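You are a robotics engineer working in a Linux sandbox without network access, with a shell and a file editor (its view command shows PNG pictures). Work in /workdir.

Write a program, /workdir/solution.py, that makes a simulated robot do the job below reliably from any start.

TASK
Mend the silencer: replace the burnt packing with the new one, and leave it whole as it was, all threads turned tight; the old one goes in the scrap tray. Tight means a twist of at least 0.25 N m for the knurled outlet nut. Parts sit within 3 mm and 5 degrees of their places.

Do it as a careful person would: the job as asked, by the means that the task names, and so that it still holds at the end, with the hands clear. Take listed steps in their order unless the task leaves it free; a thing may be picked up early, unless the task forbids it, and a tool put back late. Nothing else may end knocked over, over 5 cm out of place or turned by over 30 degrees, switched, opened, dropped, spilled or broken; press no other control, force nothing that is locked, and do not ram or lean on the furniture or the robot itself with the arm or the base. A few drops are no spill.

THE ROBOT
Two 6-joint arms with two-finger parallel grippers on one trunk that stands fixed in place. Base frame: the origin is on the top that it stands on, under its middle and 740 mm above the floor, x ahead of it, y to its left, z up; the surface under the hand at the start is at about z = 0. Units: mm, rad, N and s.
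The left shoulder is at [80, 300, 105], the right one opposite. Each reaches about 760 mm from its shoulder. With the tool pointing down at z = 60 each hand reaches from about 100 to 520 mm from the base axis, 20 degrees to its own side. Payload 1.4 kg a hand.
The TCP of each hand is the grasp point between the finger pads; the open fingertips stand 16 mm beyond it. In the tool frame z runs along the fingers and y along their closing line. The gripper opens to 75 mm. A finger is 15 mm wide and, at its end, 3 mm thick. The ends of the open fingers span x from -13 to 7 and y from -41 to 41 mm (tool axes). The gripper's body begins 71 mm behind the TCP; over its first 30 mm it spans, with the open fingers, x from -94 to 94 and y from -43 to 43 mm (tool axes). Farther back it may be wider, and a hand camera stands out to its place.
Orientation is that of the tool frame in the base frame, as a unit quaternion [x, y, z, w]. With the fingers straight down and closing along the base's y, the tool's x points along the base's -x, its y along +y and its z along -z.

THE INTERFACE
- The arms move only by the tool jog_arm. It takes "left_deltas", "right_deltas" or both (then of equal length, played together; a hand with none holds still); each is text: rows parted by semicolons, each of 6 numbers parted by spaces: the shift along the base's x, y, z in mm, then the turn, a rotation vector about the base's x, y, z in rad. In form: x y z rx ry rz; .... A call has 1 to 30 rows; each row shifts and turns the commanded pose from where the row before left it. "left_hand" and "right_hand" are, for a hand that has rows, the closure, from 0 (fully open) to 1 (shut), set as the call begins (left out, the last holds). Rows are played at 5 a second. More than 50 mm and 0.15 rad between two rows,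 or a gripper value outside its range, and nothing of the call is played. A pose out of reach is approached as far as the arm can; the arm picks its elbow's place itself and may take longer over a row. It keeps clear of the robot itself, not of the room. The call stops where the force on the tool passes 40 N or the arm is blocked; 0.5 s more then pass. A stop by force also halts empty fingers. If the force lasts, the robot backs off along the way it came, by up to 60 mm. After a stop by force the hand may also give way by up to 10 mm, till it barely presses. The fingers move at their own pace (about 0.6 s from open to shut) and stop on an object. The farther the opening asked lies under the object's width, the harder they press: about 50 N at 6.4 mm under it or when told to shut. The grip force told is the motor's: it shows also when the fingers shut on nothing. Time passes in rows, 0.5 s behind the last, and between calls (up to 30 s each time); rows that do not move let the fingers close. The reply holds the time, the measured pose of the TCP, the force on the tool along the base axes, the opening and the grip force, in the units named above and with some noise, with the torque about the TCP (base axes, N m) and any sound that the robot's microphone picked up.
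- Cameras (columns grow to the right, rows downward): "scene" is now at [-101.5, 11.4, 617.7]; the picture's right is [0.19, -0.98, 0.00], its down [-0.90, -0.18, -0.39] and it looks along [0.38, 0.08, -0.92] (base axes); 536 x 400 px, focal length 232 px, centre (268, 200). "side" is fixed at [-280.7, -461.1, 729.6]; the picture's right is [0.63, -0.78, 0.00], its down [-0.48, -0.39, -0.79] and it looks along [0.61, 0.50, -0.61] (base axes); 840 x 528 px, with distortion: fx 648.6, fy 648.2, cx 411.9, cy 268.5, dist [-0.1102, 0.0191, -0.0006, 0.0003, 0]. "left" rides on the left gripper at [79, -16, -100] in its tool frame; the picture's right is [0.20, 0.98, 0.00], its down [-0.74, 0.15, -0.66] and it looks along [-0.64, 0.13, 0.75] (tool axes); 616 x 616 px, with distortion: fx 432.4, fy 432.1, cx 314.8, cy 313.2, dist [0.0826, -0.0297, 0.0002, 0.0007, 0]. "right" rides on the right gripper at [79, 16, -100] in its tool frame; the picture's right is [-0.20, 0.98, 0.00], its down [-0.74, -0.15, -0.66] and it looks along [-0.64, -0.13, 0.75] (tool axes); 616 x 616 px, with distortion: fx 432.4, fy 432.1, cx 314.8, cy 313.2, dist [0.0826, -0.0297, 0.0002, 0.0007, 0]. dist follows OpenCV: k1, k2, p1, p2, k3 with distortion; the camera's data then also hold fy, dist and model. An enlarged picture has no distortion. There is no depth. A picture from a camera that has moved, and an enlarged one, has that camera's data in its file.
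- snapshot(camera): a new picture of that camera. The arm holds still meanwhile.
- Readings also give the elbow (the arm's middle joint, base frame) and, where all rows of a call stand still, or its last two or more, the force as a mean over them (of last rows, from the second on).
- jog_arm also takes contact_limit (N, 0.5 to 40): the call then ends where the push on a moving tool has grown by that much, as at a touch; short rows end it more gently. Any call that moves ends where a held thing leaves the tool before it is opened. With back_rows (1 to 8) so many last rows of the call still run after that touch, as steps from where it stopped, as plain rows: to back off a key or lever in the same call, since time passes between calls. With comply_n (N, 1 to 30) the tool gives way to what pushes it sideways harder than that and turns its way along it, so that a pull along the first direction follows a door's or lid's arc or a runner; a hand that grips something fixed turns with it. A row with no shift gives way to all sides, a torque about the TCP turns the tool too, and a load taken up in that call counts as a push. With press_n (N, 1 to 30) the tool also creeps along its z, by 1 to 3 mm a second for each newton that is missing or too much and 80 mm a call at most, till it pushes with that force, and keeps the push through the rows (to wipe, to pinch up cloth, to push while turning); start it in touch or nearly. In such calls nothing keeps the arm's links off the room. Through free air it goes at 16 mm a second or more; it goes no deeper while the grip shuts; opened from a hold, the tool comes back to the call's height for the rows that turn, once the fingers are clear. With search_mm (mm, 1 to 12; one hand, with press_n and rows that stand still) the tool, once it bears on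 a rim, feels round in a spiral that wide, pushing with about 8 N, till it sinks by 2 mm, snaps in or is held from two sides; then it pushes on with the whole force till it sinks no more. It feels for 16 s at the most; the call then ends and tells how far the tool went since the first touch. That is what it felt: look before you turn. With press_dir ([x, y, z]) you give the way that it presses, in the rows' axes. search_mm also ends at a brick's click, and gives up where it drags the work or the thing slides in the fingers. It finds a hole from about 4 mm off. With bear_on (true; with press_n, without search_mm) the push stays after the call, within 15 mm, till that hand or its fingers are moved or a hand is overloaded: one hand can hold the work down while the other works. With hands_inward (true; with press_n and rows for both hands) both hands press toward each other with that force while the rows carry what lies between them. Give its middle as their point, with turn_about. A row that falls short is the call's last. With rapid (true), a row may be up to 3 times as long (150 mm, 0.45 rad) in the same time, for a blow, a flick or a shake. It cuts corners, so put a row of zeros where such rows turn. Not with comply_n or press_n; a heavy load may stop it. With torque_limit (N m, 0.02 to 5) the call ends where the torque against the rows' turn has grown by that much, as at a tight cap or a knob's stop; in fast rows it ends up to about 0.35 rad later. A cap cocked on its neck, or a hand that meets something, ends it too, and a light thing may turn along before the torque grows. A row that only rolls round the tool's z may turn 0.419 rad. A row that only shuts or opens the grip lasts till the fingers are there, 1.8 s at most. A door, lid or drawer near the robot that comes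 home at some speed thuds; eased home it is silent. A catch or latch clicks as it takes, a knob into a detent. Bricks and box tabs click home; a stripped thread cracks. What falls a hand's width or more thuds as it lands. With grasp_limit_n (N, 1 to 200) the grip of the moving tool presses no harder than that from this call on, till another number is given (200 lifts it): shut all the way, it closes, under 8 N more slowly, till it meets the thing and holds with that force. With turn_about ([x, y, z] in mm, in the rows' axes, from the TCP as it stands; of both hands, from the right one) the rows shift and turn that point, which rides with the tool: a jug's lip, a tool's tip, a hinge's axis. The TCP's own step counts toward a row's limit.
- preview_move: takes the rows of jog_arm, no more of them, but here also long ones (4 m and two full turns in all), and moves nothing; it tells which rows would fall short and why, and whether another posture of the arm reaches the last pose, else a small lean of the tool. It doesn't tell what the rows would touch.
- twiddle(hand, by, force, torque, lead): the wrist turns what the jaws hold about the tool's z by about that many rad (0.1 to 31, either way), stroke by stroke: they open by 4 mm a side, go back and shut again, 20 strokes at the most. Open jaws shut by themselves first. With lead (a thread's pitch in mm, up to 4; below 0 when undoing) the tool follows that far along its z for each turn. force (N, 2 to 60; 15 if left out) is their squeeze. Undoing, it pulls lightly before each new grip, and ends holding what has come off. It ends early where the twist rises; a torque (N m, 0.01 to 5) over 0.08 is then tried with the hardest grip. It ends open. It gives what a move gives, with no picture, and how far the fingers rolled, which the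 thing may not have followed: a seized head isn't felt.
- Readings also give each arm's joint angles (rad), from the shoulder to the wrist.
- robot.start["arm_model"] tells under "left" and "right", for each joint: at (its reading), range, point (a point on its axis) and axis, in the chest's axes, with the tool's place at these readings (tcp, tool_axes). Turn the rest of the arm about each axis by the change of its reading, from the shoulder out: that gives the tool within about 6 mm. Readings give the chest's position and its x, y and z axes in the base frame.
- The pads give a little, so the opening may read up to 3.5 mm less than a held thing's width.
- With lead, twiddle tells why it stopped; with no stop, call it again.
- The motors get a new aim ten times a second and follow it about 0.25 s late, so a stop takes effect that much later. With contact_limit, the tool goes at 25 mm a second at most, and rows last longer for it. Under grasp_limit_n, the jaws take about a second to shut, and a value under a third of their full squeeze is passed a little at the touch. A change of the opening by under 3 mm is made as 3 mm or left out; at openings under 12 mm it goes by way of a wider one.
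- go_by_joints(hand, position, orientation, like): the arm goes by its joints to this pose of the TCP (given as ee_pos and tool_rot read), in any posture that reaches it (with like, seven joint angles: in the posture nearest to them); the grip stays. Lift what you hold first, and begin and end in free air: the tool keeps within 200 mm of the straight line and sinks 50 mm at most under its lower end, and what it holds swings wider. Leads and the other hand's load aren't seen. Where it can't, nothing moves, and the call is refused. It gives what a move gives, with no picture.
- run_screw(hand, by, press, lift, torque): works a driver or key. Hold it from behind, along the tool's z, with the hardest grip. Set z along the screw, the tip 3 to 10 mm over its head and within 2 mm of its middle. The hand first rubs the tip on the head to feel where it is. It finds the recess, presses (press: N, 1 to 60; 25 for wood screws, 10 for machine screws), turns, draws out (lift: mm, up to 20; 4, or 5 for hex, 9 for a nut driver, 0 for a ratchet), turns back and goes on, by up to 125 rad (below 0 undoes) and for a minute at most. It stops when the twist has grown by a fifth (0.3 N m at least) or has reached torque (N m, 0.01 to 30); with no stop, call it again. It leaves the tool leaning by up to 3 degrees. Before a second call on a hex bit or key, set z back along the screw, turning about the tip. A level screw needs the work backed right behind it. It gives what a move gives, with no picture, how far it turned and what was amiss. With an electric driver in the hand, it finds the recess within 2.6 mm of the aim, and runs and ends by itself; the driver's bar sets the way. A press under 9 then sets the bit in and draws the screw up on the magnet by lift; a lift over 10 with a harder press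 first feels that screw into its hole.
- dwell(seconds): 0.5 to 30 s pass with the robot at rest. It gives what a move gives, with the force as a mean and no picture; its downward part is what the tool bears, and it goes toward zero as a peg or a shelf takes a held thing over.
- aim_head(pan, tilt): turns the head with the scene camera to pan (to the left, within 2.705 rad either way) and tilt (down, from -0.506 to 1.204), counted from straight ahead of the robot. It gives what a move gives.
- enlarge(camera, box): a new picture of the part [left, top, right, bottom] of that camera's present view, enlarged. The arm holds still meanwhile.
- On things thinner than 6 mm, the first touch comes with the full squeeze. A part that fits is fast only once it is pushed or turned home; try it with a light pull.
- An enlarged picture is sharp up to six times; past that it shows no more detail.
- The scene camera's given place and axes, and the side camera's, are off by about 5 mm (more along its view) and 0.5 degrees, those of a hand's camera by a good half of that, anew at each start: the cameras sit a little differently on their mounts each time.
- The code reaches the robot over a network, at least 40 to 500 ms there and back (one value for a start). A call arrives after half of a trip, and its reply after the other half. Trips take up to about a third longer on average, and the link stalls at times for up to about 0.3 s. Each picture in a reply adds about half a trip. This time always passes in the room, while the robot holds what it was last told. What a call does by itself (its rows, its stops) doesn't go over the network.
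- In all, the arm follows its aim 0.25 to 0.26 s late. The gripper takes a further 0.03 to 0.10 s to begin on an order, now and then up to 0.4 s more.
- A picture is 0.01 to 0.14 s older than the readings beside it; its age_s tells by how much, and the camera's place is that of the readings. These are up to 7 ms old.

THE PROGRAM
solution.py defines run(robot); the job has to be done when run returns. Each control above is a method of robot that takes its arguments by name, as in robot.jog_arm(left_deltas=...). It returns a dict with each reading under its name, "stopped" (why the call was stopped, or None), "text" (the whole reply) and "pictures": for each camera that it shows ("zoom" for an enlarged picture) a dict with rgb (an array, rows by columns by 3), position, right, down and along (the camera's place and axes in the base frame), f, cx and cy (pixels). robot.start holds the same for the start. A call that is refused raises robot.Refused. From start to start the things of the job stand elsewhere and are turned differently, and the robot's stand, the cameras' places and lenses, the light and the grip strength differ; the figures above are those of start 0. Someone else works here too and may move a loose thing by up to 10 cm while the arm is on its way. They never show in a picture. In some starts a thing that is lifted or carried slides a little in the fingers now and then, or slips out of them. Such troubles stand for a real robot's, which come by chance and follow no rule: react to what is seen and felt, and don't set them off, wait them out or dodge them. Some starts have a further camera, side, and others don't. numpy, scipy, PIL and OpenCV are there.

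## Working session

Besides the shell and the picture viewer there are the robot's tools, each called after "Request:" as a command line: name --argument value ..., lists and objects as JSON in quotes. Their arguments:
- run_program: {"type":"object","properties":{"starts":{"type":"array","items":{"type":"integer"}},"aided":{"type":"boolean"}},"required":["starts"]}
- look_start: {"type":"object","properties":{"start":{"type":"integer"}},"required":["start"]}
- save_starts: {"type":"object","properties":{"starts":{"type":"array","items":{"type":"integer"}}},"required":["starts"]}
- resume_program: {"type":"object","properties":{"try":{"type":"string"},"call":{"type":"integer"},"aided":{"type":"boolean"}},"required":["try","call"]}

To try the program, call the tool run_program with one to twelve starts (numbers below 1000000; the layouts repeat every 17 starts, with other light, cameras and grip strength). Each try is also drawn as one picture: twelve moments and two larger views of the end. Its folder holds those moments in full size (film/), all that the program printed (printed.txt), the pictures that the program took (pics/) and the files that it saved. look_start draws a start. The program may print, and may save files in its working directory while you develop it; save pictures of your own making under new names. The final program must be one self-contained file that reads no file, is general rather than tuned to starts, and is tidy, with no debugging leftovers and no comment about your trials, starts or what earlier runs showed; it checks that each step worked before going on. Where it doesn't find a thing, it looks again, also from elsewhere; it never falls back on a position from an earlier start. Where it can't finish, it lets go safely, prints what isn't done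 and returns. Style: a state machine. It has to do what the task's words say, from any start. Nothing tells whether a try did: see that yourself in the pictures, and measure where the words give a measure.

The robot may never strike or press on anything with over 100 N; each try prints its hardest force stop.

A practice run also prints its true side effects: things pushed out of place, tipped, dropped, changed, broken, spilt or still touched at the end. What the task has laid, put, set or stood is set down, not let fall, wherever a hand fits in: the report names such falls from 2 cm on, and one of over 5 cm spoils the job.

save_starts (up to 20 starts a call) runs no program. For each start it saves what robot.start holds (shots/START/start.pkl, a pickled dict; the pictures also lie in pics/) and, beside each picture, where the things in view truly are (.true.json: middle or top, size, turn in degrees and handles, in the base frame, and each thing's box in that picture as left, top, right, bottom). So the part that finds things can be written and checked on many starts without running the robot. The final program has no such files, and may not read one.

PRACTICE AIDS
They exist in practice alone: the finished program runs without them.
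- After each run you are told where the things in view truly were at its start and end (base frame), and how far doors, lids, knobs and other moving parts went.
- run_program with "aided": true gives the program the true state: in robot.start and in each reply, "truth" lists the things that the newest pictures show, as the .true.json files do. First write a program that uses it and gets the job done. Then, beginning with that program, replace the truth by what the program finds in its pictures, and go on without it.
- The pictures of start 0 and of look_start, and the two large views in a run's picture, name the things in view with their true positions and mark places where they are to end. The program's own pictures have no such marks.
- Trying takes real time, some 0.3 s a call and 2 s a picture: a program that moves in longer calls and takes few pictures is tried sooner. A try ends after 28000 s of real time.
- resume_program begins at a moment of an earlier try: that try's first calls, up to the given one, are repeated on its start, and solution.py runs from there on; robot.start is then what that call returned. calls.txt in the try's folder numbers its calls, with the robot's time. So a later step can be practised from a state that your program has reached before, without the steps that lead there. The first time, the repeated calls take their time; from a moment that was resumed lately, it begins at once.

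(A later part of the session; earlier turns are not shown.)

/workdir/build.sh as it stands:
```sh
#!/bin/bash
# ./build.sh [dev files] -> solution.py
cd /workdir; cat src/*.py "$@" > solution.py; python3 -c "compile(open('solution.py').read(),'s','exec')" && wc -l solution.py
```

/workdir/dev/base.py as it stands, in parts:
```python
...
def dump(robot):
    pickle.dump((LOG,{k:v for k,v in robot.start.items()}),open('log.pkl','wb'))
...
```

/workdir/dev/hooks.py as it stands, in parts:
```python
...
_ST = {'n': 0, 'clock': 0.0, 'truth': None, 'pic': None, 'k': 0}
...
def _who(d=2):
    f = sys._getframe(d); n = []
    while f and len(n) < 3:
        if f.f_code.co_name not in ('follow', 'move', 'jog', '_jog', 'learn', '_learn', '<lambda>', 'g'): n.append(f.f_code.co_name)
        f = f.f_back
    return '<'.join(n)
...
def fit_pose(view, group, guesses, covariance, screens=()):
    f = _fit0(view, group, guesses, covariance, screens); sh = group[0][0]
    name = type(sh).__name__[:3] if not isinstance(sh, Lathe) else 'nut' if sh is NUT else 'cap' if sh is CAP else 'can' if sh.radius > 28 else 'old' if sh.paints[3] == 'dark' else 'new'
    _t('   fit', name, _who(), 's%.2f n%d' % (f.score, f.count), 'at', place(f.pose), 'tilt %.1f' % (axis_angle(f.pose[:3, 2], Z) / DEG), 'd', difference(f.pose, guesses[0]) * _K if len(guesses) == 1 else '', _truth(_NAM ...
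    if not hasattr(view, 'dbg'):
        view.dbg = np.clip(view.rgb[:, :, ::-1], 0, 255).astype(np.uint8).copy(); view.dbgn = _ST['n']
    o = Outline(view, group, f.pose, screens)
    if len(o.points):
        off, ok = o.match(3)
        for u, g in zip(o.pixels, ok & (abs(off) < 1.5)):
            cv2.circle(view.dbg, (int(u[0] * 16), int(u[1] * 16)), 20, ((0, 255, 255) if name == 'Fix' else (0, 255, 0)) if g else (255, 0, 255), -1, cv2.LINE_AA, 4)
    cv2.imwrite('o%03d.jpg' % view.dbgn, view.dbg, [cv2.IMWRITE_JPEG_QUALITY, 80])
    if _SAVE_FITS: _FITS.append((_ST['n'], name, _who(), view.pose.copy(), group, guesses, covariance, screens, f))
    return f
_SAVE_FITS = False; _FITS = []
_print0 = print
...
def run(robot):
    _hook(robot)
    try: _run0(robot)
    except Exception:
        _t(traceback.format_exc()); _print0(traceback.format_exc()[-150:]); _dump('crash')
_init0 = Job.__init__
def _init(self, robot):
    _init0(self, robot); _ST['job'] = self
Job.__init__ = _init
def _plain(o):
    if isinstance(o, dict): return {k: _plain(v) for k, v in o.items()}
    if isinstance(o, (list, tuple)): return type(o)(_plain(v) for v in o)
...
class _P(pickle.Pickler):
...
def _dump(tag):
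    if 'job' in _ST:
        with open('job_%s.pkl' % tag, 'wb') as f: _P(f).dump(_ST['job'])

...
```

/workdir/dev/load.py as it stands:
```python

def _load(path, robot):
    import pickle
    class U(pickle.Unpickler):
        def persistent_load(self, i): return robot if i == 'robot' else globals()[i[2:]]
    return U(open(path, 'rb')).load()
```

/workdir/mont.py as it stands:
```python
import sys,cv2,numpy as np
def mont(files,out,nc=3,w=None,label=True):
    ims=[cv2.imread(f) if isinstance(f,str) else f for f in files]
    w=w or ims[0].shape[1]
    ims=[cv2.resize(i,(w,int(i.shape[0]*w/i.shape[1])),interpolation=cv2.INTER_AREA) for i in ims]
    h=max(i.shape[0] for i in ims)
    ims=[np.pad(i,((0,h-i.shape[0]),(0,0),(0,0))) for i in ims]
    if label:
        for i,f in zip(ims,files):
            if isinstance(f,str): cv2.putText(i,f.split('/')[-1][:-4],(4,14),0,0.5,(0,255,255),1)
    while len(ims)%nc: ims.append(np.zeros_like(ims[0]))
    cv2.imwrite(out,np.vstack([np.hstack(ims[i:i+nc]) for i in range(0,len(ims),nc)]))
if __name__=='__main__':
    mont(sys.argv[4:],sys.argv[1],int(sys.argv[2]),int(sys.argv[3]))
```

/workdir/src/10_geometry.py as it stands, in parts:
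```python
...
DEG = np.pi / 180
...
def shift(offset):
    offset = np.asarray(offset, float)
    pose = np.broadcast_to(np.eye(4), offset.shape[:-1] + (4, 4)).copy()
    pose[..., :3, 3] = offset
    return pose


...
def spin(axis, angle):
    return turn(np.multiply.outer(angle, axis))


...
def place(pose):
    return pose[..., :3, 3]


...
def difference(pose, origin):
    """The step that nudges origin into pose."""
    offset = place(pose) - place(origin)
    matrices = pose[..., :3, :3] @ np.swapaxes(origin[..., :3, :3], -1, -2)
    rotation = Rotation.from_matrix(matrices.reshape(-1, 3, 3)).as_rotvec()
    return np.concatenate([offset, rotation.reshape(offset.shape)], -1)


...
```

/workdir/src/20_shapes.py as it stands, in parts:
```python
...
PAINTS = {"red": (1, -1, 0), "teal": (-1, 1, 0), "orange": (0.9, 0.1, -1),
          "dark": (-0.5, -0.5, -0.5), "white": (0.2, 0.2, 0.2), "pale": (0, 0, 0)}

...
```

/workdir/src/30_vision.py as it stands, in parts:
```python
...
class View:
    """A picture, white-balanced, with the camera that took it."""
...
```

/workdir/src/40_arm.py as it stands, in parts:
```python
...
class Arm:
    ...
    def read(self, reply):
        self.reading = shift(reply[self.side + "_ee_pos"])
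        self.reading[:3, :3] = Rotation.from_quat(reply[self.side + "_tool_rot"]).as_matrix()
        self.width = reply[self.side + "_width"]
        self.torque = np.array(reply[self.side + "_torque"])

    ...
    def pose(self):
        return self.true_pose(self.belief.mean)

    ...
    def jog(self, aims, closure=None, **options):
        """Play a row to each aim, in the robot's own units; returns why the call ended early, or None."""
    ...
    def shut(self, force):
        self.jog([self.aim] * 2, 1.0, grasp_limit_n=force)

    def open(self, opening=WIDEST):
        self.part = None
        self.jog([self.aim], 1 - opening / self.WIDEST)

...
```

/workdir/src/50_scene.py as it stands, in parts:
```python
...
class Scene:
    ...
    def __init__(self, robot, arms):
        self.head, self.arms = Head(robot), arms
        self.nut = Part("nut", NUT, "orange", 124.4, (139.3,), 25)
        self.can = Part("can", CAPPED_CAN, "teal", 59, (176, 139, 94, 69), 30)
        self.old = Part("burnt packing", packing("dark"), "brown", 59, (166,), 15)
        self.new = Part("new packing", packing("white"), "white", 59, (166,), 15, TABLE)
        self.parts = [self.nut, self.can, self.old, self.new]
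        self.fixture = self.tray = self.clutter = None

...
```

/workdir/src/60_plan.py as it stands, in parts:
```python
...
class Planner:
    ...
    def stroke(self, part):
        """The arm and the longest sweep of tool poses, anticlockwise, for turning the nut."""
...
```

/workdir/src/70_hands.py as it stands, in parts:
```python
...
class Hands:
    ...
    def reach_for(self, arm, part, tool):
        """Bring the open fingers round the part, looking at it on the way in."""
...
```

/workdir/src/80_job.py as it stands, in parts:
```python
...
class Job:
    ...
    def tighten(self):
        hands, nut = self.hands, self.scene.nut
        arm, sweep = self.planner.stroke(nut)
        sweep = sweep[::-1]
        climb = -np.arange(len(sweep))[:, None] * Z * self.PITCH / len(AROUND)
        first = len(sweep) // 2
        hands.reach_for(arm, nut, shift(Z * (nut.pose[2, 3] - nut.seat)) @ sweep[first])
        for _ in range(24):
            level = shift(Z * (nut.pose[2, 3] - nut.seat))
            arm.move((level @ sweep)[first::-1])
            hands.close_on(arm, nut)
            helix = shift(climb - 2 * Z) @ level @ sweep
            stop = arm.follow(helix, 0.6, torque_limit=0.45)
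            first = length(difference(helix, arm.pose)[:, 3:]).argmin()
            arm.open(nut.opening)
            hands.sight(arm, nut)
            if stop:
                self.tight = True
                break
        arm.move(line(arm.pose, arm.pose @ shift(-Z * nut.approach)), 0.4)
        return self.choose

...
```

View /workdir/runs/015_start2/film.png

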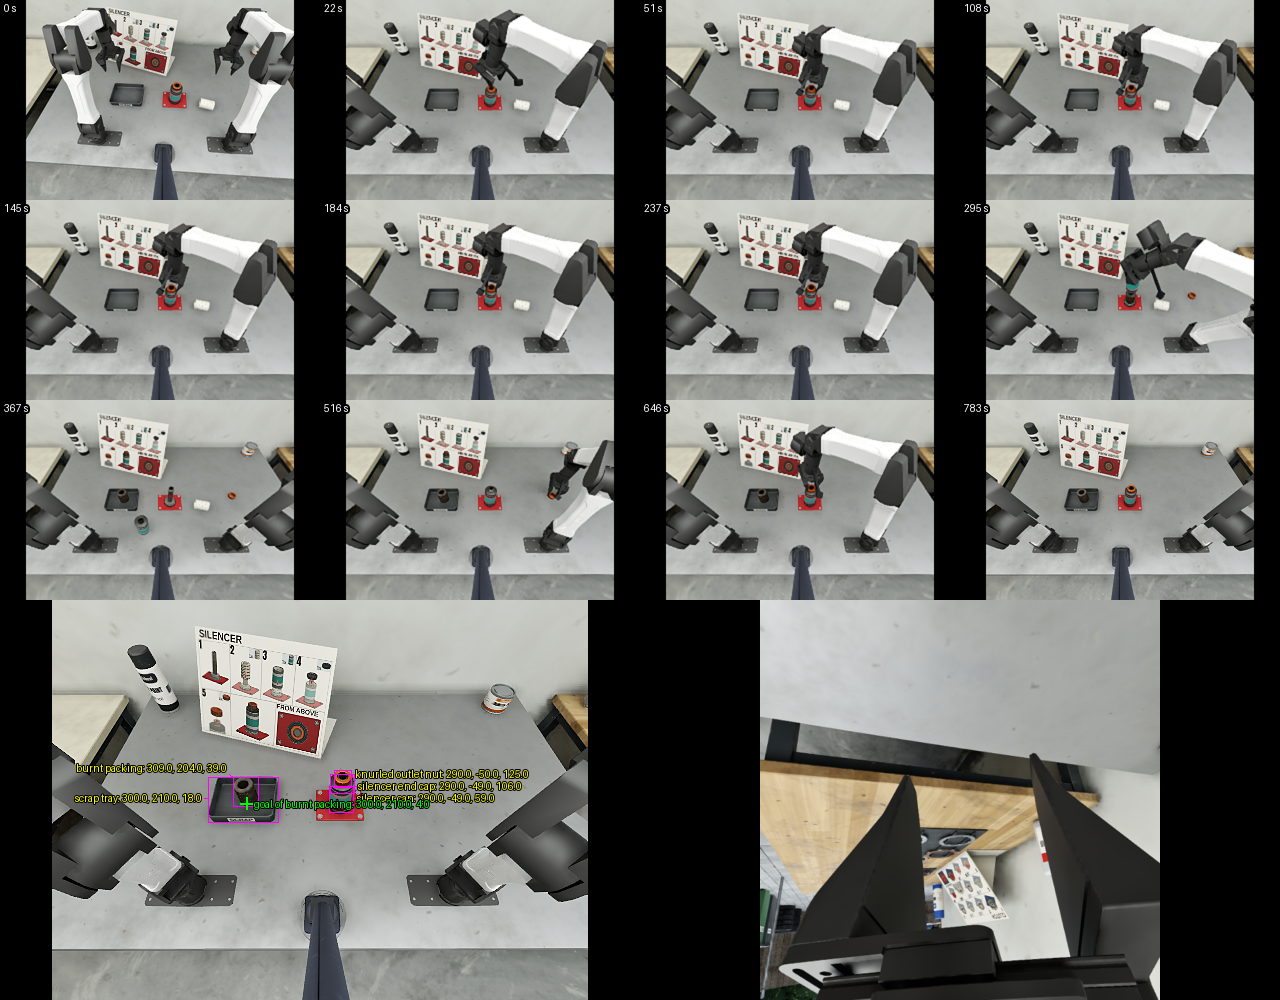

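```bash
cd /workdir && cat > tr.sh <<'E'
#!/bin/bash
# tr.sh run from to [grep -v pattern]
awk -v a=$2 -v b=$3 '($1+0>=a && $1+0<=b)' runs/$1/trace.txt | grep -Ev "${4:-^$}" | sed -e 's/<transfer//; s/<run//g; s/  */ /g; s/\[ /[/g; s/ \]/]/g' | cut -c1-${5:-175}
E
chmod +x tr.sh; ./tr.sh 015_start2 279 320 "fit Fix"; ./tr.sh 015_start2 352 368 "fit Fix" 300; echo; ./tr.sh 015_start4 180 189 "fit Fix"
```

```text
279 522.3 r reach<lift_out<take n1 d [0.1 -0.2 2.2] p [327.1 -412.7 59.7] lag [0.8 -0.7 2.2 -0.2 -0.5 -0.3] F [0.3 -0.2 -2.3] Tz 0.01 w 39.7 
280 522.3 fit nut measure_grip<look<lift_out s0.76 n72 at [328. -413.4 49.8] tilt 0.5 d [0.3 -0.2 -0.4 -0.2 -0.3 0.] nut[330, -407, 52]/0
281 529.0 r travel<put n27 d [-40.8 365.5 99.2] p [293.5 -57.1 160.5] lag [-0.2 1.1 0.3 -0.1 0.1 0.1] F [-1.5 -1.4 -1.5] Tz 0.01 w 39.7 
282 529.0 fit nut measure_grip<look<put s0.79 n72 at [293.9 -55.4 151.5] tilt 0.5 d [-0.3 -0.4 0.5 -0.5 0.3 -0.] nut[290, -50, 153]/1
283 530.6 r reach<steer<pass_gate n1 d [-0.3 0.9 -3.8] p [293.4 -56.9 157.4] lag [0. 1.3 0.3 0.4 0.1 -0.1] F [0.6 0.7 1.2] Tz -0.03 w 39.7 
284 530.6 fit nut measure_grip<look<steer s0.81 n70 at [294.3 -55.8 148.] tilt 0.6 d [-0.1 -0.2 0.2 -0.2 0.2 -0.] nut[290, -49, 148]/1
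285 532.2 r reach<steer<pass_gate n1 d [-0. 0.7 -2.8] p [294. -55.3 153.6] lag [-0.9 0.5 1.4 0.5 -0.1 -0.1] F [0.5 1.8 1.2] Tz 0.01 w 39.7 
286 532.2 fit nut measure_grip<look<steer s0.81 n70 at [294. -54. 144.7] tilt 0.8 d [-0.1 -0.1 0.1 -0.3 0.3 -0.] nut[290, -48, 145]/1
287 533.8 r reach<steer<pass_gate n1 d [0.1 -1. -2.5] p [293.9 -55.9 150.4] lag [-0.9 0.2 2.1 0.4 -0.1 0.] F [2. 2.4 1.9] Tz -0.02 w 39.7 
288 533.8 fit nut measure_grip<look<steer s0.77 n70 at [293.7 -54.3 141.5] tilt 0.2 d [-0.1 -0.1 0.1 -0.2 0.2 -0.] nut[289, -48, 141]/0
289 537.0 r pass_gate<put n8 d [0.3 -0.1 -12.1] p [293.5 -57.3 140.1] lag [-0.5 1.6 0.3 0.7 -0. -0.2] F [4. 4. 2.7] Tz 0.00 w 39.7 
290 537.0 fit nut measure_grip<look<pass_gate s0.71 n70 at [293.9 -56.4 130.8] tilt 0.6 d [-0.2 -0.4 -0. -0.3 0.3 -0.] nut[290, -50, 130]/0
291 538.9 r open<let_go n1 d [0. 0. 0.] c0.22 p [293.5 -57.1 139.7] lag [-0.6 1.4 0.7 0.2 0.2 -0.1] F [0.3 1.8 0.4] Tz 0.00 w 58.6 
292 540.3 r let_go<fit_nut n3 d [-1.9 -1.4 30.1] p [291.2 -58.3 170.8] lag [-0.2 1.2 -0.3 -0.2 -0. -0.1] F [-2.7 -2.4 -1.4] Tz 0.02 w 58.6 
293 540.3 fit nut sight<let_go s0.71 n80 at [294. -55.7 130.3] tilt 0.1 d [0. -0.8 -0.5 -0.1 0.1 -0.] nut[290, -50, 130]/0
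293 540.3 == choose
293 540.3 == tighten
294 541.9 r open<reach_for<tighten n1 d [0. 0. 0.] c0.22 p [291.2 -58.2 170.9] lag [-0.2 1.2 -0.3 -0.2 -0. -0.1] F [-1.9 -0.7 -1.] Tz -0.01 w 58.6 
295 542.9 r travel<reach_for<tighten n1 d [-2.8 -2.8 8.5] p [288. -60.4 177.8] lag [0. 0.4 0.9 0.3 -0. -0.1] F [4.4 4.8 3.3] Tz 0.05 w 58.6 
296 542.9 fit nut sight<reach_for<tighten s0.69 n80 at [294.1 -55.4 130.3] tilt 0.1 d [0.1 -0.5 0. -0.1 0. -0.] nut[290, -50, 130]/0
297 544.4 r reach<reach_for<tighten n1 d [1.7 -0.7 -7.7] p [289. -60.7 170.] lag [0.6 0. 1. 0. -0.1 -0.1] F [2.6 4.7 4.] Tz -0.03 w 58.6 
298 544.4 fit nut sight<reach_for<tighten s0.72 n80 at [294.3 -55.8 130.5] tilt 0.1 d [0.3 -0.9 0.2 -0.1 0.1 -0.] nut[290, -50, 130]/0
299 546.4 r reach<reach_for<tighten n3 d [3.2 1.6 -17.6] p [292.2 -59.7 154.2] lag [0.4 0.7 -0.9 -0.1 -0. -0.1] F [2.4 3.6 2.6] Tz 0.00 w 58.6 
300 546.4 fit nut sight<reach_for<tighten s0.75 n80 at [293.8 -55.9 130.6] tilt 0.1 d [-0.1 -1. 0.1 -0. 0. -0.] nut[290, -50, 130]/0
301 548.1 r reach<reach_for<tighten n2 d [0.6 1.6 -13.6] p [293.1 -57.3 141.4] lag [0.1 0. -1.6 -0.2 0. -0.3] F [0. 0.5 0.5] Tz 0.03 w 58.6 
302 551.7 r tighten n14 d [1.9 1.9 -0.1] p [295.6 -57.4 140.] lag [-0.2 0.2 -0.2 0. 0. -0.1] F [-2.8 -2.7 -2.] Tz -0.04 w 58.6 
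303 553.9 r shut<close_on<tighten n2 d [0. 0. 0.] c1.00 {'grasp_limit_n': 25} p [295.3 -58.4 139.7] lag [0.1 1.2 0.1 0.1 -0.1 0.] F [-1.2 -0.8 -1.] Tz 0.00 w 39.4 
304 560.7 r tighten n30 d [-2.9 -1.4 -2.3] {'torque_limit': 0.45} p [290.6 -57.3 139.3] lag [2.2 1.2 -2. 0.1 -0.1 -0.7] F [-3.1 -4.5 1.2] Tz 0.07 w 39.4 
305 564.7 r tighten n16 d [-1. 1. -0.1] {'torque_limit': 0.45} p [291.1 -56. 139.] lag [1.8 1. -1.8 0. 0.1 -0.9] F [-0.5 0.2 0.5] Tz 0.05 w 39.4 
306 565.9 r open<tighten n1 d [0. 0. 0.] c0.22 p [291.5 -56. 138.9] lag [1.3 1. -1.7 -0.1 0.1 -0.8] F [0.4 0.1 0.9] Tz 0.04 w 59.2 
307 565.9 fit nut sight<tighten s0.70 n80 at [293. -56.2 130.2] tilt 0.1 d [-0.9 -1.3 -0.3 0.1 0.1 0.] nut[290, -50, 130]/0
308 572.9 r tighten n28 d [3.9 0. 2.2] p [296.4 -57.7 139.] lag [-1. 0.5 0.4 0.1 0.2 0.3] F [0.9 0.7 0.1] Tz 0.01 w 59.2 
309 575.1 r shut<close_on<tighten n2 d [0. 0. 0.] c1.00 {'grasp_limit_n': 25} p [295.5 -57.9 139.2] lag [-0.1 0.7 0.2 0.2 -0. -0.2] F [-0.4 0.9 -0.8] Tz -0.02 w 40.0 
310 581.9 r tighten n30 d [-3. -1.4 -2.3] {'torque_limit': 0.45} p [291.2 -57.4 138.2] lag [1.6 1.3 -1.2 0.2 -0.1 -1.1] F [-0.9 -1.3 1.8] Tz 0.06 w 39.7 
311 585.8 r tighten n16 d [-1. 1. -0.1] {'torque_limit': 0.45} p [291.2 -55.4 138.] lag [1.6 0.4 -1.2 0. -0.2 -0.8] F [-1.5 -1.6 0.9] Tz 0.05 w 39.7 
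312 587.0 r open<tighten n1 d [0. 0. 0.] c0.22 p [291.1 -55.4 138.] lag [1.7 0.4 -1.2 0. -0.1 -0.9] F [-0.9 0.6 -0.5] Tz 0.02 w 58.9 
313 587.0 fit nut sight<tighten s0.70 n80 at [293. -55.8 129.6] tilt 0.1 d [-1. -0.9 -0.7 0.1 0.1 0.] nut[290, -50, 129]/0
314 594.1 r tighten n28 d [4. 0.4 1.8] p [295.8 -58.4 138.2] lag [-0.4 1.2 0.6 0.2 -0.1 0.1] F [-0.4 -0.6 -0.7] Tz -0.04 w 58.9 
315 596.3 r shut<close_on<tighten n2 d [0. 0. 0.] c1.00 {'grasp_limit_n': 25} p [295.2 -57.9 138.4] lag [0.2 0.7 0.4 0. -0.2 -0.2] F [-0.4 -1.2 -0.7] Tz 0.01 w 40.0 
316 603.0 r tighten n30 d [-3. -1.4 -2.4] {'torque_limit': 0.45} p [291.4 -57.8 137.6] lag [1.3 1.7 -1.3 -0. -0.2 -0.8] F [0.5 1. 0.7] Tz 0.10 w 40.0 
317 607.1 r tighten n16 d [-1. 1. -0.1] {'torque_limit': 0.45} p [291.4 -55.8 137.3] lag [1.4 0.8 -1.2 -0.2 -0.2 -0.8] F [-3.2 -3.6 -0.8] Tz 0.10 w 40.0 
318 608.3 r open<tighten n1 d [0. 0. 0.] c0.22 p [291.5 -55.7 136.] lag [1.3 0.7 0.1 -0.3 0. -0.5] F [0. -0.1 0.2] Tz 0.04 w 58.9 
319 608.3 fit nut sight<tighten s0.72 n80 at [292.9 -55.9 129.] tilt 0.1 d [-1.1 -1. -0.6 0.1 0.1 0.] nut[290, -50, 129]/0
320 615.4 r tighten n28 d [4. 0.3 1.9] p [295.4 -58.2 138.1] lag [0.1 1. 0.1 0.1 -0. -0.] F [-0.8 -1.8 -0.1] Tz -0.01 w 58.9 
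352 731.5 r tighten n30 d [-3. -1.4 -2.4] {'torque_limit': 0.45} p [290.8 -56.8 134.4] lag [2. 0.6 -1.9 0.1 0.2 -1.1] F [-2.1 -4.3 0.2] Tz 0.07 w 39.1 
353 735.5 r tighten n16 d [-1. 1. -0.1] {'torque_limit': 0.45} p [291.1 -55.3 134.4] lag [1.7 0.3 -2. -0.1 0.2 -1.] F [0.3 0.4 1.1] Tz 0.08 w 39.1 
354 736.7 r open<tighten n1 d [0. 0. 0.] c0.22 p [291.7 -55.1 133.7] lag [1.1 0.1 -1.3 -0.1 0.2 -0.7] F [0.2 -0.7 -0.2] Tz 0.01 w 59.2 
355 736.7 fit nut sight<tighten s0.68 n80 at [293.3 -55.8 125.1] tilt 0.1 d [-0.7 -0.9 -0.7 0. -0.1 0.] nut[290, -50, 125]/0
356 743.8 r tighten n28 d [4. 0.4 1.8] p [295.5 -57.8 134.2] lag [-0. 0.6 0.2 0. -0.2 -0.3] F [1. 0.4 0.1] Tz -0.05 w 59.2 
357 745.9 r shut<close_on<tighten n2 d [0. 0. 0.] c1.00 {'grasp_limit_n': 25} p [295.4 -57.8 134.1] lag [0.1 0.6 0.3 0.1 -0.3 -0.2] F [-0.1 0.7 0.2] Tz -0.02 w 40.0 
358 753.1 r tighten n30 d [-3. -1.4 -2.4] {'torque_limit': 0.45} p [291.2 -57.1 133.5] lag [1.6 0.9 -1.6 -0.1 0.1 -1.3] F [-0.5 -0.6 1.2] Tz 0.08 w 40.0 
359 757.1 r tighten n16 d [-1. 1. -0.1] {'torque_limit': 0.45} p [291.2 -55.1 133.4] lag [1.7 0.1 -1.6 -0.3 -0.1 -1.2] F [-0.8 0.8 1.3] Tz 0.09 w 40.0 
360 758.3 r open<tighten n1 d [0. 0. 0.] c0.22 p [291.9 -54.2 133.7] lag [1. -0.8 -2. -0.5 0.1 -0.9] F [0.3 1.1 0.9] Tz 0.04 w 58.9 
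361 758.3 fit nut sight<tighten s0.68 n80 at [293.5 -55.8 124.6] tilt 0.1 d [-0.5 -0.9 -0.5 0. -0.1 -0.] nut[290, -50, 125]/0
362 765.4 r tighten n28 d [4. 0.4 1.9] p [295.9 -58. 134.1] lag [-0.4 0.9 -0.3 0.3 -0.1 0.] F [0.4 0. -0.2] Tz 0.00 w 58.9 
363 767.6 r shut<close_on<tighten n2 d [0. 0. 0.] c1.00 {'grasp_limit_n': 25} p [295.6 -57.8 134.3] lag [-0.1 0.7 -0.5 0. -0.2 -0.2] F [1. 0.1 1.2] Tz -0.04 w 39.7 
364 773.5 r tighten n30 d [-3. -1.5 -2.4] {'torque_limit': 0.45} p [293.4 -57.7 133.8] lag [0. 0. 0. 0. 0. 0.] F [-0.1 -0.6 0.3] Tz 0.01 w 39.1 !! ['stopped in row 23 (right hand): the torque grew by the amount asked; the commanded pose is now the measured one']
365 774.7 r open<tighten n1 d [0. 0. 0.] c0.22 p [293.3 -57.6 133.8] lag [0.1 -0.1 0. -0.1 -0.1 -0.] F [-1. -0.1 0.9] Tz 0.02 w 59.2 
366 774.7 fit nut sight<tighten s0.69 n80 at [293.8 -55.4 124.5] tilt 0.2 d [-0.1 -0.5 -0.1 0.2 -0.2 -0.] nut[290, -50, 125]/0
367 776.8 r tighten n3 d [-2.6 -3.7 28.8] p [290.5 -61.9 160.2] lag [0.5 0.2 2.4 0.1 -0.2 -0.1] F [-0.6 -2. -1.6] Tz 0.00 w 59.2 
367 776.8 == choose
367 776.8 == check
368 782.4 r travel<rest<check n24 d [-110.1 -437. 68.1] p [180.2 -486.8 229.4] lag [-1. 1. -0.6 -0.1 0. 0.1] F [0.8 -0.4 0.1] Tz 0.01 w 59.2 

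180 361.3 fit new measure_grip<look<steer s0.66 n67 at [286.9 -102. 169.] tilt 3.0 d [-1. -0.7 -0.5 1.4 -2.5 0.] new[289, -98, 169]/177
181 364.2 r pass_gate<put n10 d [2.1 1.3 -11.9] p [291.4 -100. 176.6] lag [0.6 1.2 1.5 0.3 -0.1 0.1] F [0. -0.9 0.4] Tz -0.01 w 49.7 
182 364.2 fit new measure_grip<look<pass_gate s0.69 n67 at [288.1 -102.1 157.9] tilt 0.6 d [-0.2 -0.1 0.1 -0.3 0.2 -0.] new[290, -99, 158]/179
183 369.6 r reach<steer<put n22 d [-0.7 0.1 -93.4] p [291.1 -99.9 83.3] lag [0.7 1.7 1.9 0.7 -0.4 0.4] F [1.3 0.4 1.8] Tz 0.00 w 49.7 
184 369.6 fit new measure_grip<look<steer s0.51 n67 at [288.2 -101.6 64.4] tilt 3.2 d [0.9 0.6 0.6 -1.4 2.3 -0.] new[290, -100, 64]/179
185 373.0 r put<fit_packing n11 d [-2.1 -2.2 -11.1] p [291.2 -98.7 78.7] lag [-1. -0.6 -4.1 -0.3 0.2 0.4] F [-2.3 -2.9 3.2] Tz 0.01 w 49.7 
186 373.0 fit new measure_grip<look<put s0.57 n67 at [289.2 -99.9 60.6] tilt 1.5 d [-0.4 -0.4 0.2 -1.4 1.6 0.] new[291, -99, 59]/180
187 374.4 r open<let_go n1 d [0. 0. 0.] c0.08 p [289.6 -99.6 73.4] lag [0.5 0.4 0.8 -0.1 -0.2 -0.] F [-0.7 -1.3 0.3] Tz 0.01 w 68.8 
188 376.3 r let_go<fit_packing n6 d [-43.6 -36.1 29.8] p [247.2 -135.1 100.7] lag [0. -0. 2.1 0. -0.1 -0.2] F [0.2 1.7 -0.1] Tz -0.01 w 68.8 
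189 376.3 fit new sight<let_go s0.24 n74 at [287.7 -101.3 60.9] tilt 0.1 d [-0.1 0.1 0.7 -0.1 0. 0.] new[291, -99, 59]/180
189 376.3 Traceback (most recent call last):
```

```bash
cd /workdir && ls runs/015_start4/o*.jpg | tail -6; python3 mont.py view/a.png 3 500 $(ls runs/015_start4/o*.jpg | tail -6)
```

```text
runs/015_start4/o178.jpg
runs/015_start4/o180.jpg
runs/015_start4/o182.jpg
runs/015_start4/o184.jpg
runs/015_start4/o186.jpg
runs/015_start4/o189.jpg
```

View /workdir/view/a.png

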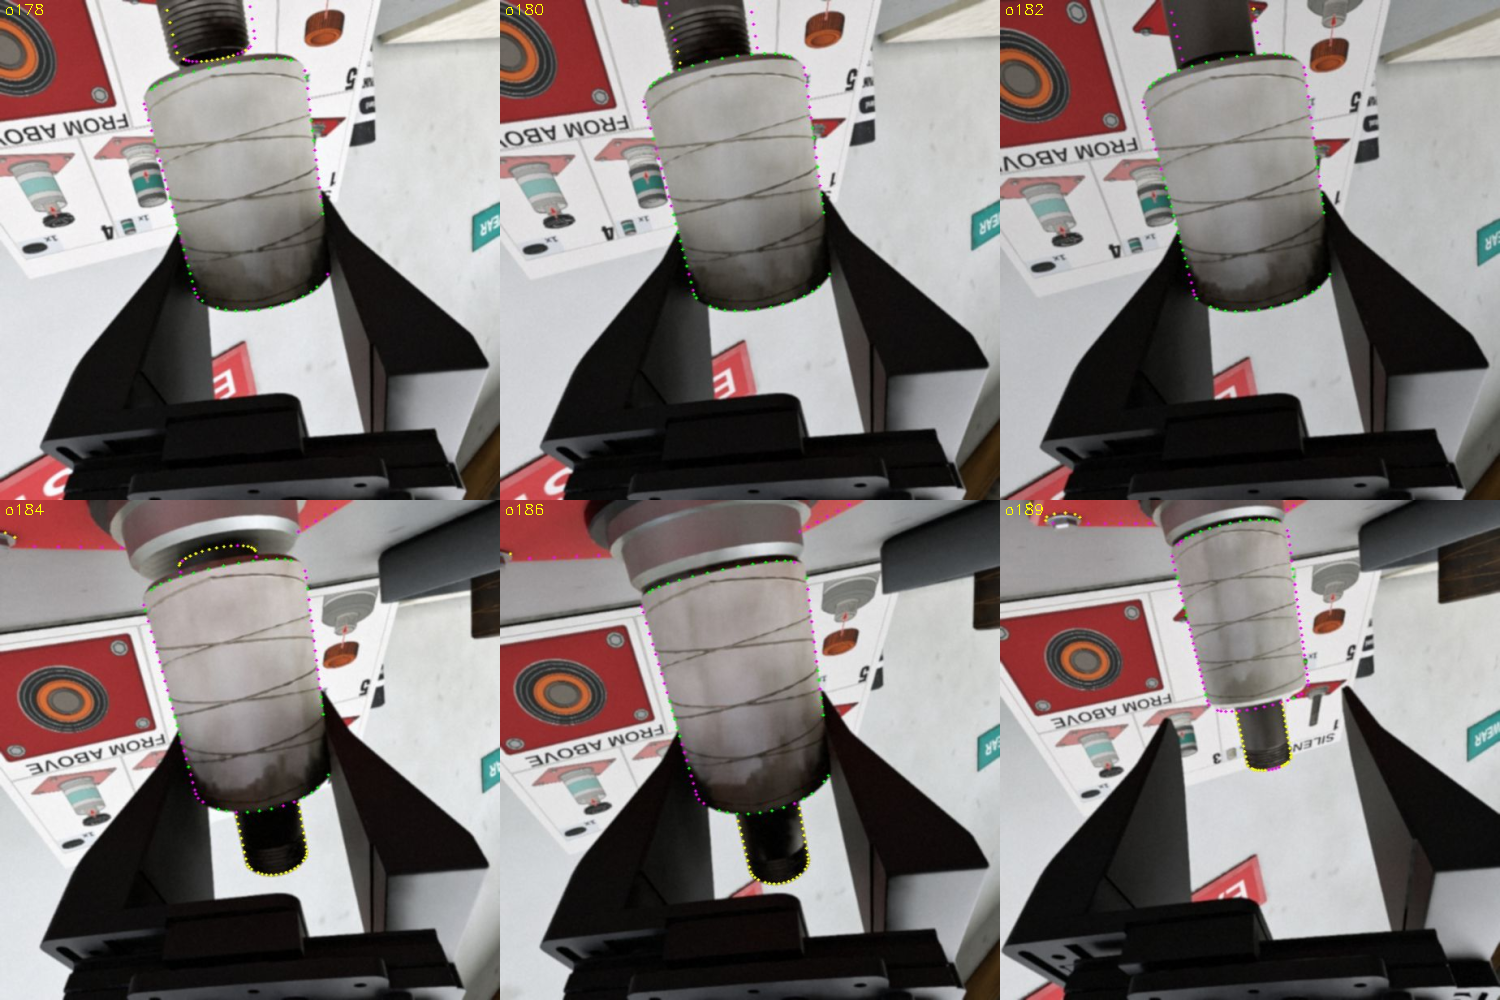

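```bash
cd /workdir && cat > dev/x3.py <<'E'
def _run0(robot):
    J=_load('/workdir/runs/015_start2/job_367.pkl',robot); _ST['job']=J
    H,nut=J.hands,J.scene.nut
    arm,sweep=J.planner.stroke(nut); mid=sweep[len(sweep)//2]
    H.reach_for(arm,nut,mid)
    def yaw():
        r=robot.snapshot(camera=arm.side); return [(o['yaw'],o['centre'][2]) for o in r['truth'] if 'nut' in o['name']] if isinstance(r['truth'],list) else [(o['yaw'],o['centre'][2]) for o in r['truth']['things'] if 'nut' in o['name']]
    def steps(n,da,tag):
        out=[];r0=arm.reading
        for k in range(n):
            c=place(nut.pose); arm.jog([shift(c)@spin(Z,da*DEG)@shift(-c)@arm.aim]+[])
            out.append('%.1f:%.2f'%(difference(arm.reading,r0)[5]/DEG,arm.torque[2]))
        _print0(tag,' '.join(out),yaw())
    _print0(yaw())
    arm.shut(25); steps(14,2,'undo25'); steps(22,-2,'do25'); arm.open(nut.opening); _print0(yaw())
    arm.shut(60); steps(25,-2,'do60'); steps(25,2,'undo60'); arm.open(nut.opening); _print0(yaw())
E
./build.sh dev/hooks.py dev/x3.py
```

```text
1562 solution.py
```

Request:
resume_program --try "015_start2" --call 367 --aided true

```text
start 2: the program ran to its end; ended at 880 s after 106 calls; force stops 0; side effects: none; picture: runs/016_start2/film.png
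truly, at the start (base frame, mm): new packing middle [258.0, -215.0, 25.0], turned -13.0 degrees; silencer can middle [290.0, -50.0, 59.0], turned -90.0 degrees; silencer end cap middle [290.0, -50.0, 106.0], turned -90.0 degrees; knurled outlet nut middle [290.0, -50.0, 124.0], turned -90.0 degrees; scrap tray top [300.0, 210.0, 4.0], turned -90.0 degrees; scrap tray middle [300.0, 210.0, 18.0], turned -90.0 degrees; leaflet middle [612.0, 174.0, 133.0], turned -107.0 degrees; spray can middle [710.0, 550.0, 105.0], turned -114.0 degrees
truly, at the end (base frame, mm): new packing middle [289.0, -50.0, 59.0], turned -127.0 degrees; silencer can middle [290.0, -49.0, 59.0], turned -95.0 degrees; silencer end cap middle [290.0, -49.0, 106.0], turned -99.0 degrees; knurled outlet nut middle [290.0, -50.0, 125.0], turned -15.0 degrees; burnt packing middle [309.0, 204.0, 39.0], turned -31.0 degrees; scrap tray top [300.0, 210.0, 4.0], turned -90.0 degrees; scrap tray middle [300.0, 210.0, 18.0], turned -90.0 degrees; leaflet middle [612.0, 174.0, 133.0], turned -107.0 degrees
[(-47.0, 125.0)]
undo25 0.9:-0.23 2.9:-0.13 4.8:-0.12 6.6:-0.18 7.9:-0.37 9.4:-0.36 11.0:-0.45 14.3:-0.25 17.1:-0.08 19.2:-0.10 21.3:-0.08 23.2:-0.07 25.3:-0.11 27.4:-0.05 [(-29.0, 125.0)]
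do25 -0.9:0.11 -2.9:0.08 -4.8:0.13 -6.7:0.07 -8.6:0.05 -10.8:0.07 -12.4:0.09 -14.1:0.16 -15.7:0.18 -17.1:0.32 -18.6:0.35 -20.2:0.47 -21.9:0.48 -24.2:0.48 -26.1:0.42 -28.6:0.42 -30.6:0.39 -32.9:0.32 -35.0:0.30 -37.4:0.27 -39.6:0.26 -41.7:0.19 [(-47.0, 125.0)]
[(-47.0, 125.0)]
do60 -0.4:0.29 -2.3:0.28 -3.5:0.40 -4.4:0.57 -5.5:0.63 -8.1:0.66 -9.1:0.63 -10.7:0.82 -12.1:0.92 -13.5:1.00 -14.9:1.24 -16.5:1.14 -18.1:1.34 -20.3:1.17 -23.6:0.97 -26.6:0.87 -29.4:0.71 -31.7:0.65 -34.6:0.61 -37.1:0.45 -40.1:0.30 -41.9:0.21 -43.0:0.47 -43.6:0.68 -45.4:0.64 [(-56.0, 125.0)]
undo60 0.0:0.37 0.1:0.11 0.4:-0.17 0.5:-0.43 0.8:-0.75 1.8:-0.92 3.0:-1.14 4.9:-0.95 7.7:-0.78 10.5:-0.71 14.3:-0.45 17.3:-0.24 20.3:-0.10 22.6:-0.07 24.7:-0.12 26.6:-0.10 28.7:-0.05 30.6:-0.03 32.8:-0.09 34.3:-0.08 36.7:-0.09 38.6:-0.09 40.7:-0.07 42.5:-0.03 44.5:-0.10 [(-14.0, 125.0)]
[(-15.0, 125.0)]
```

```bash
cd /workdir
ls runs/015_start4/pics | tail -4; du -sh runs/015_start2 runs; df -h . | tail -1; nproc; python3 - <<'E'
def sub(f,a,b,n=1):
    s=open(f).read(); assert s.count(a)>=1,(f,a); open(f,'w').write(s.replace(a,b) if n==0 else s.replace(a,b,n))
sub('/workdir/dev/hooks.py',"_SAVE_FITS = False","_SAVE_FITS = True")
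sub('/workdir/dev/hooks.py',"_FITS.append((_ST['n'], name, _who(), view.pose.copy(), group, guesses, covariance, screens, f))","_FITS.append((view.dbgn, view.cam, name, _who(), view.pose.copy(), group, guesses, covariance, [s for s in screens], f, _ST['truth']))")
sub('/workdir/dev/hooks.py',"_dump('crash')\n","""_dump('crash')
    with open('fits.pkl', 'wb') as f: _P(f).dump(_FITS)
_view0 = View.__init__
def _view(self, picture):
    _view0(self, picture); self.cam = {k: v for k, v in picture.items() if k != 'rgb'}
View.__init__ = _view
""")
sub('/workdir/src/20_shapes.py','"white": (0.2, 0.2, 0.2)','"white": (0.1, 0.1, 0.1)')
sub('/workdir/src/50_scene.py','(139.3,), 25)','(139.3,), 45)')
sub('/workdir/src/80_job.py','torque_limit=0.45','torque_limit=0.4')
E
./build.sh dev/hooks.py
```

```text
218_right.json
218_right.png
221_right.json
221_right.png
86M	runs/015_start2
633M	runs
/dev/vda        252G  2.2G   79G   3% /
2
1551 solution.py
```

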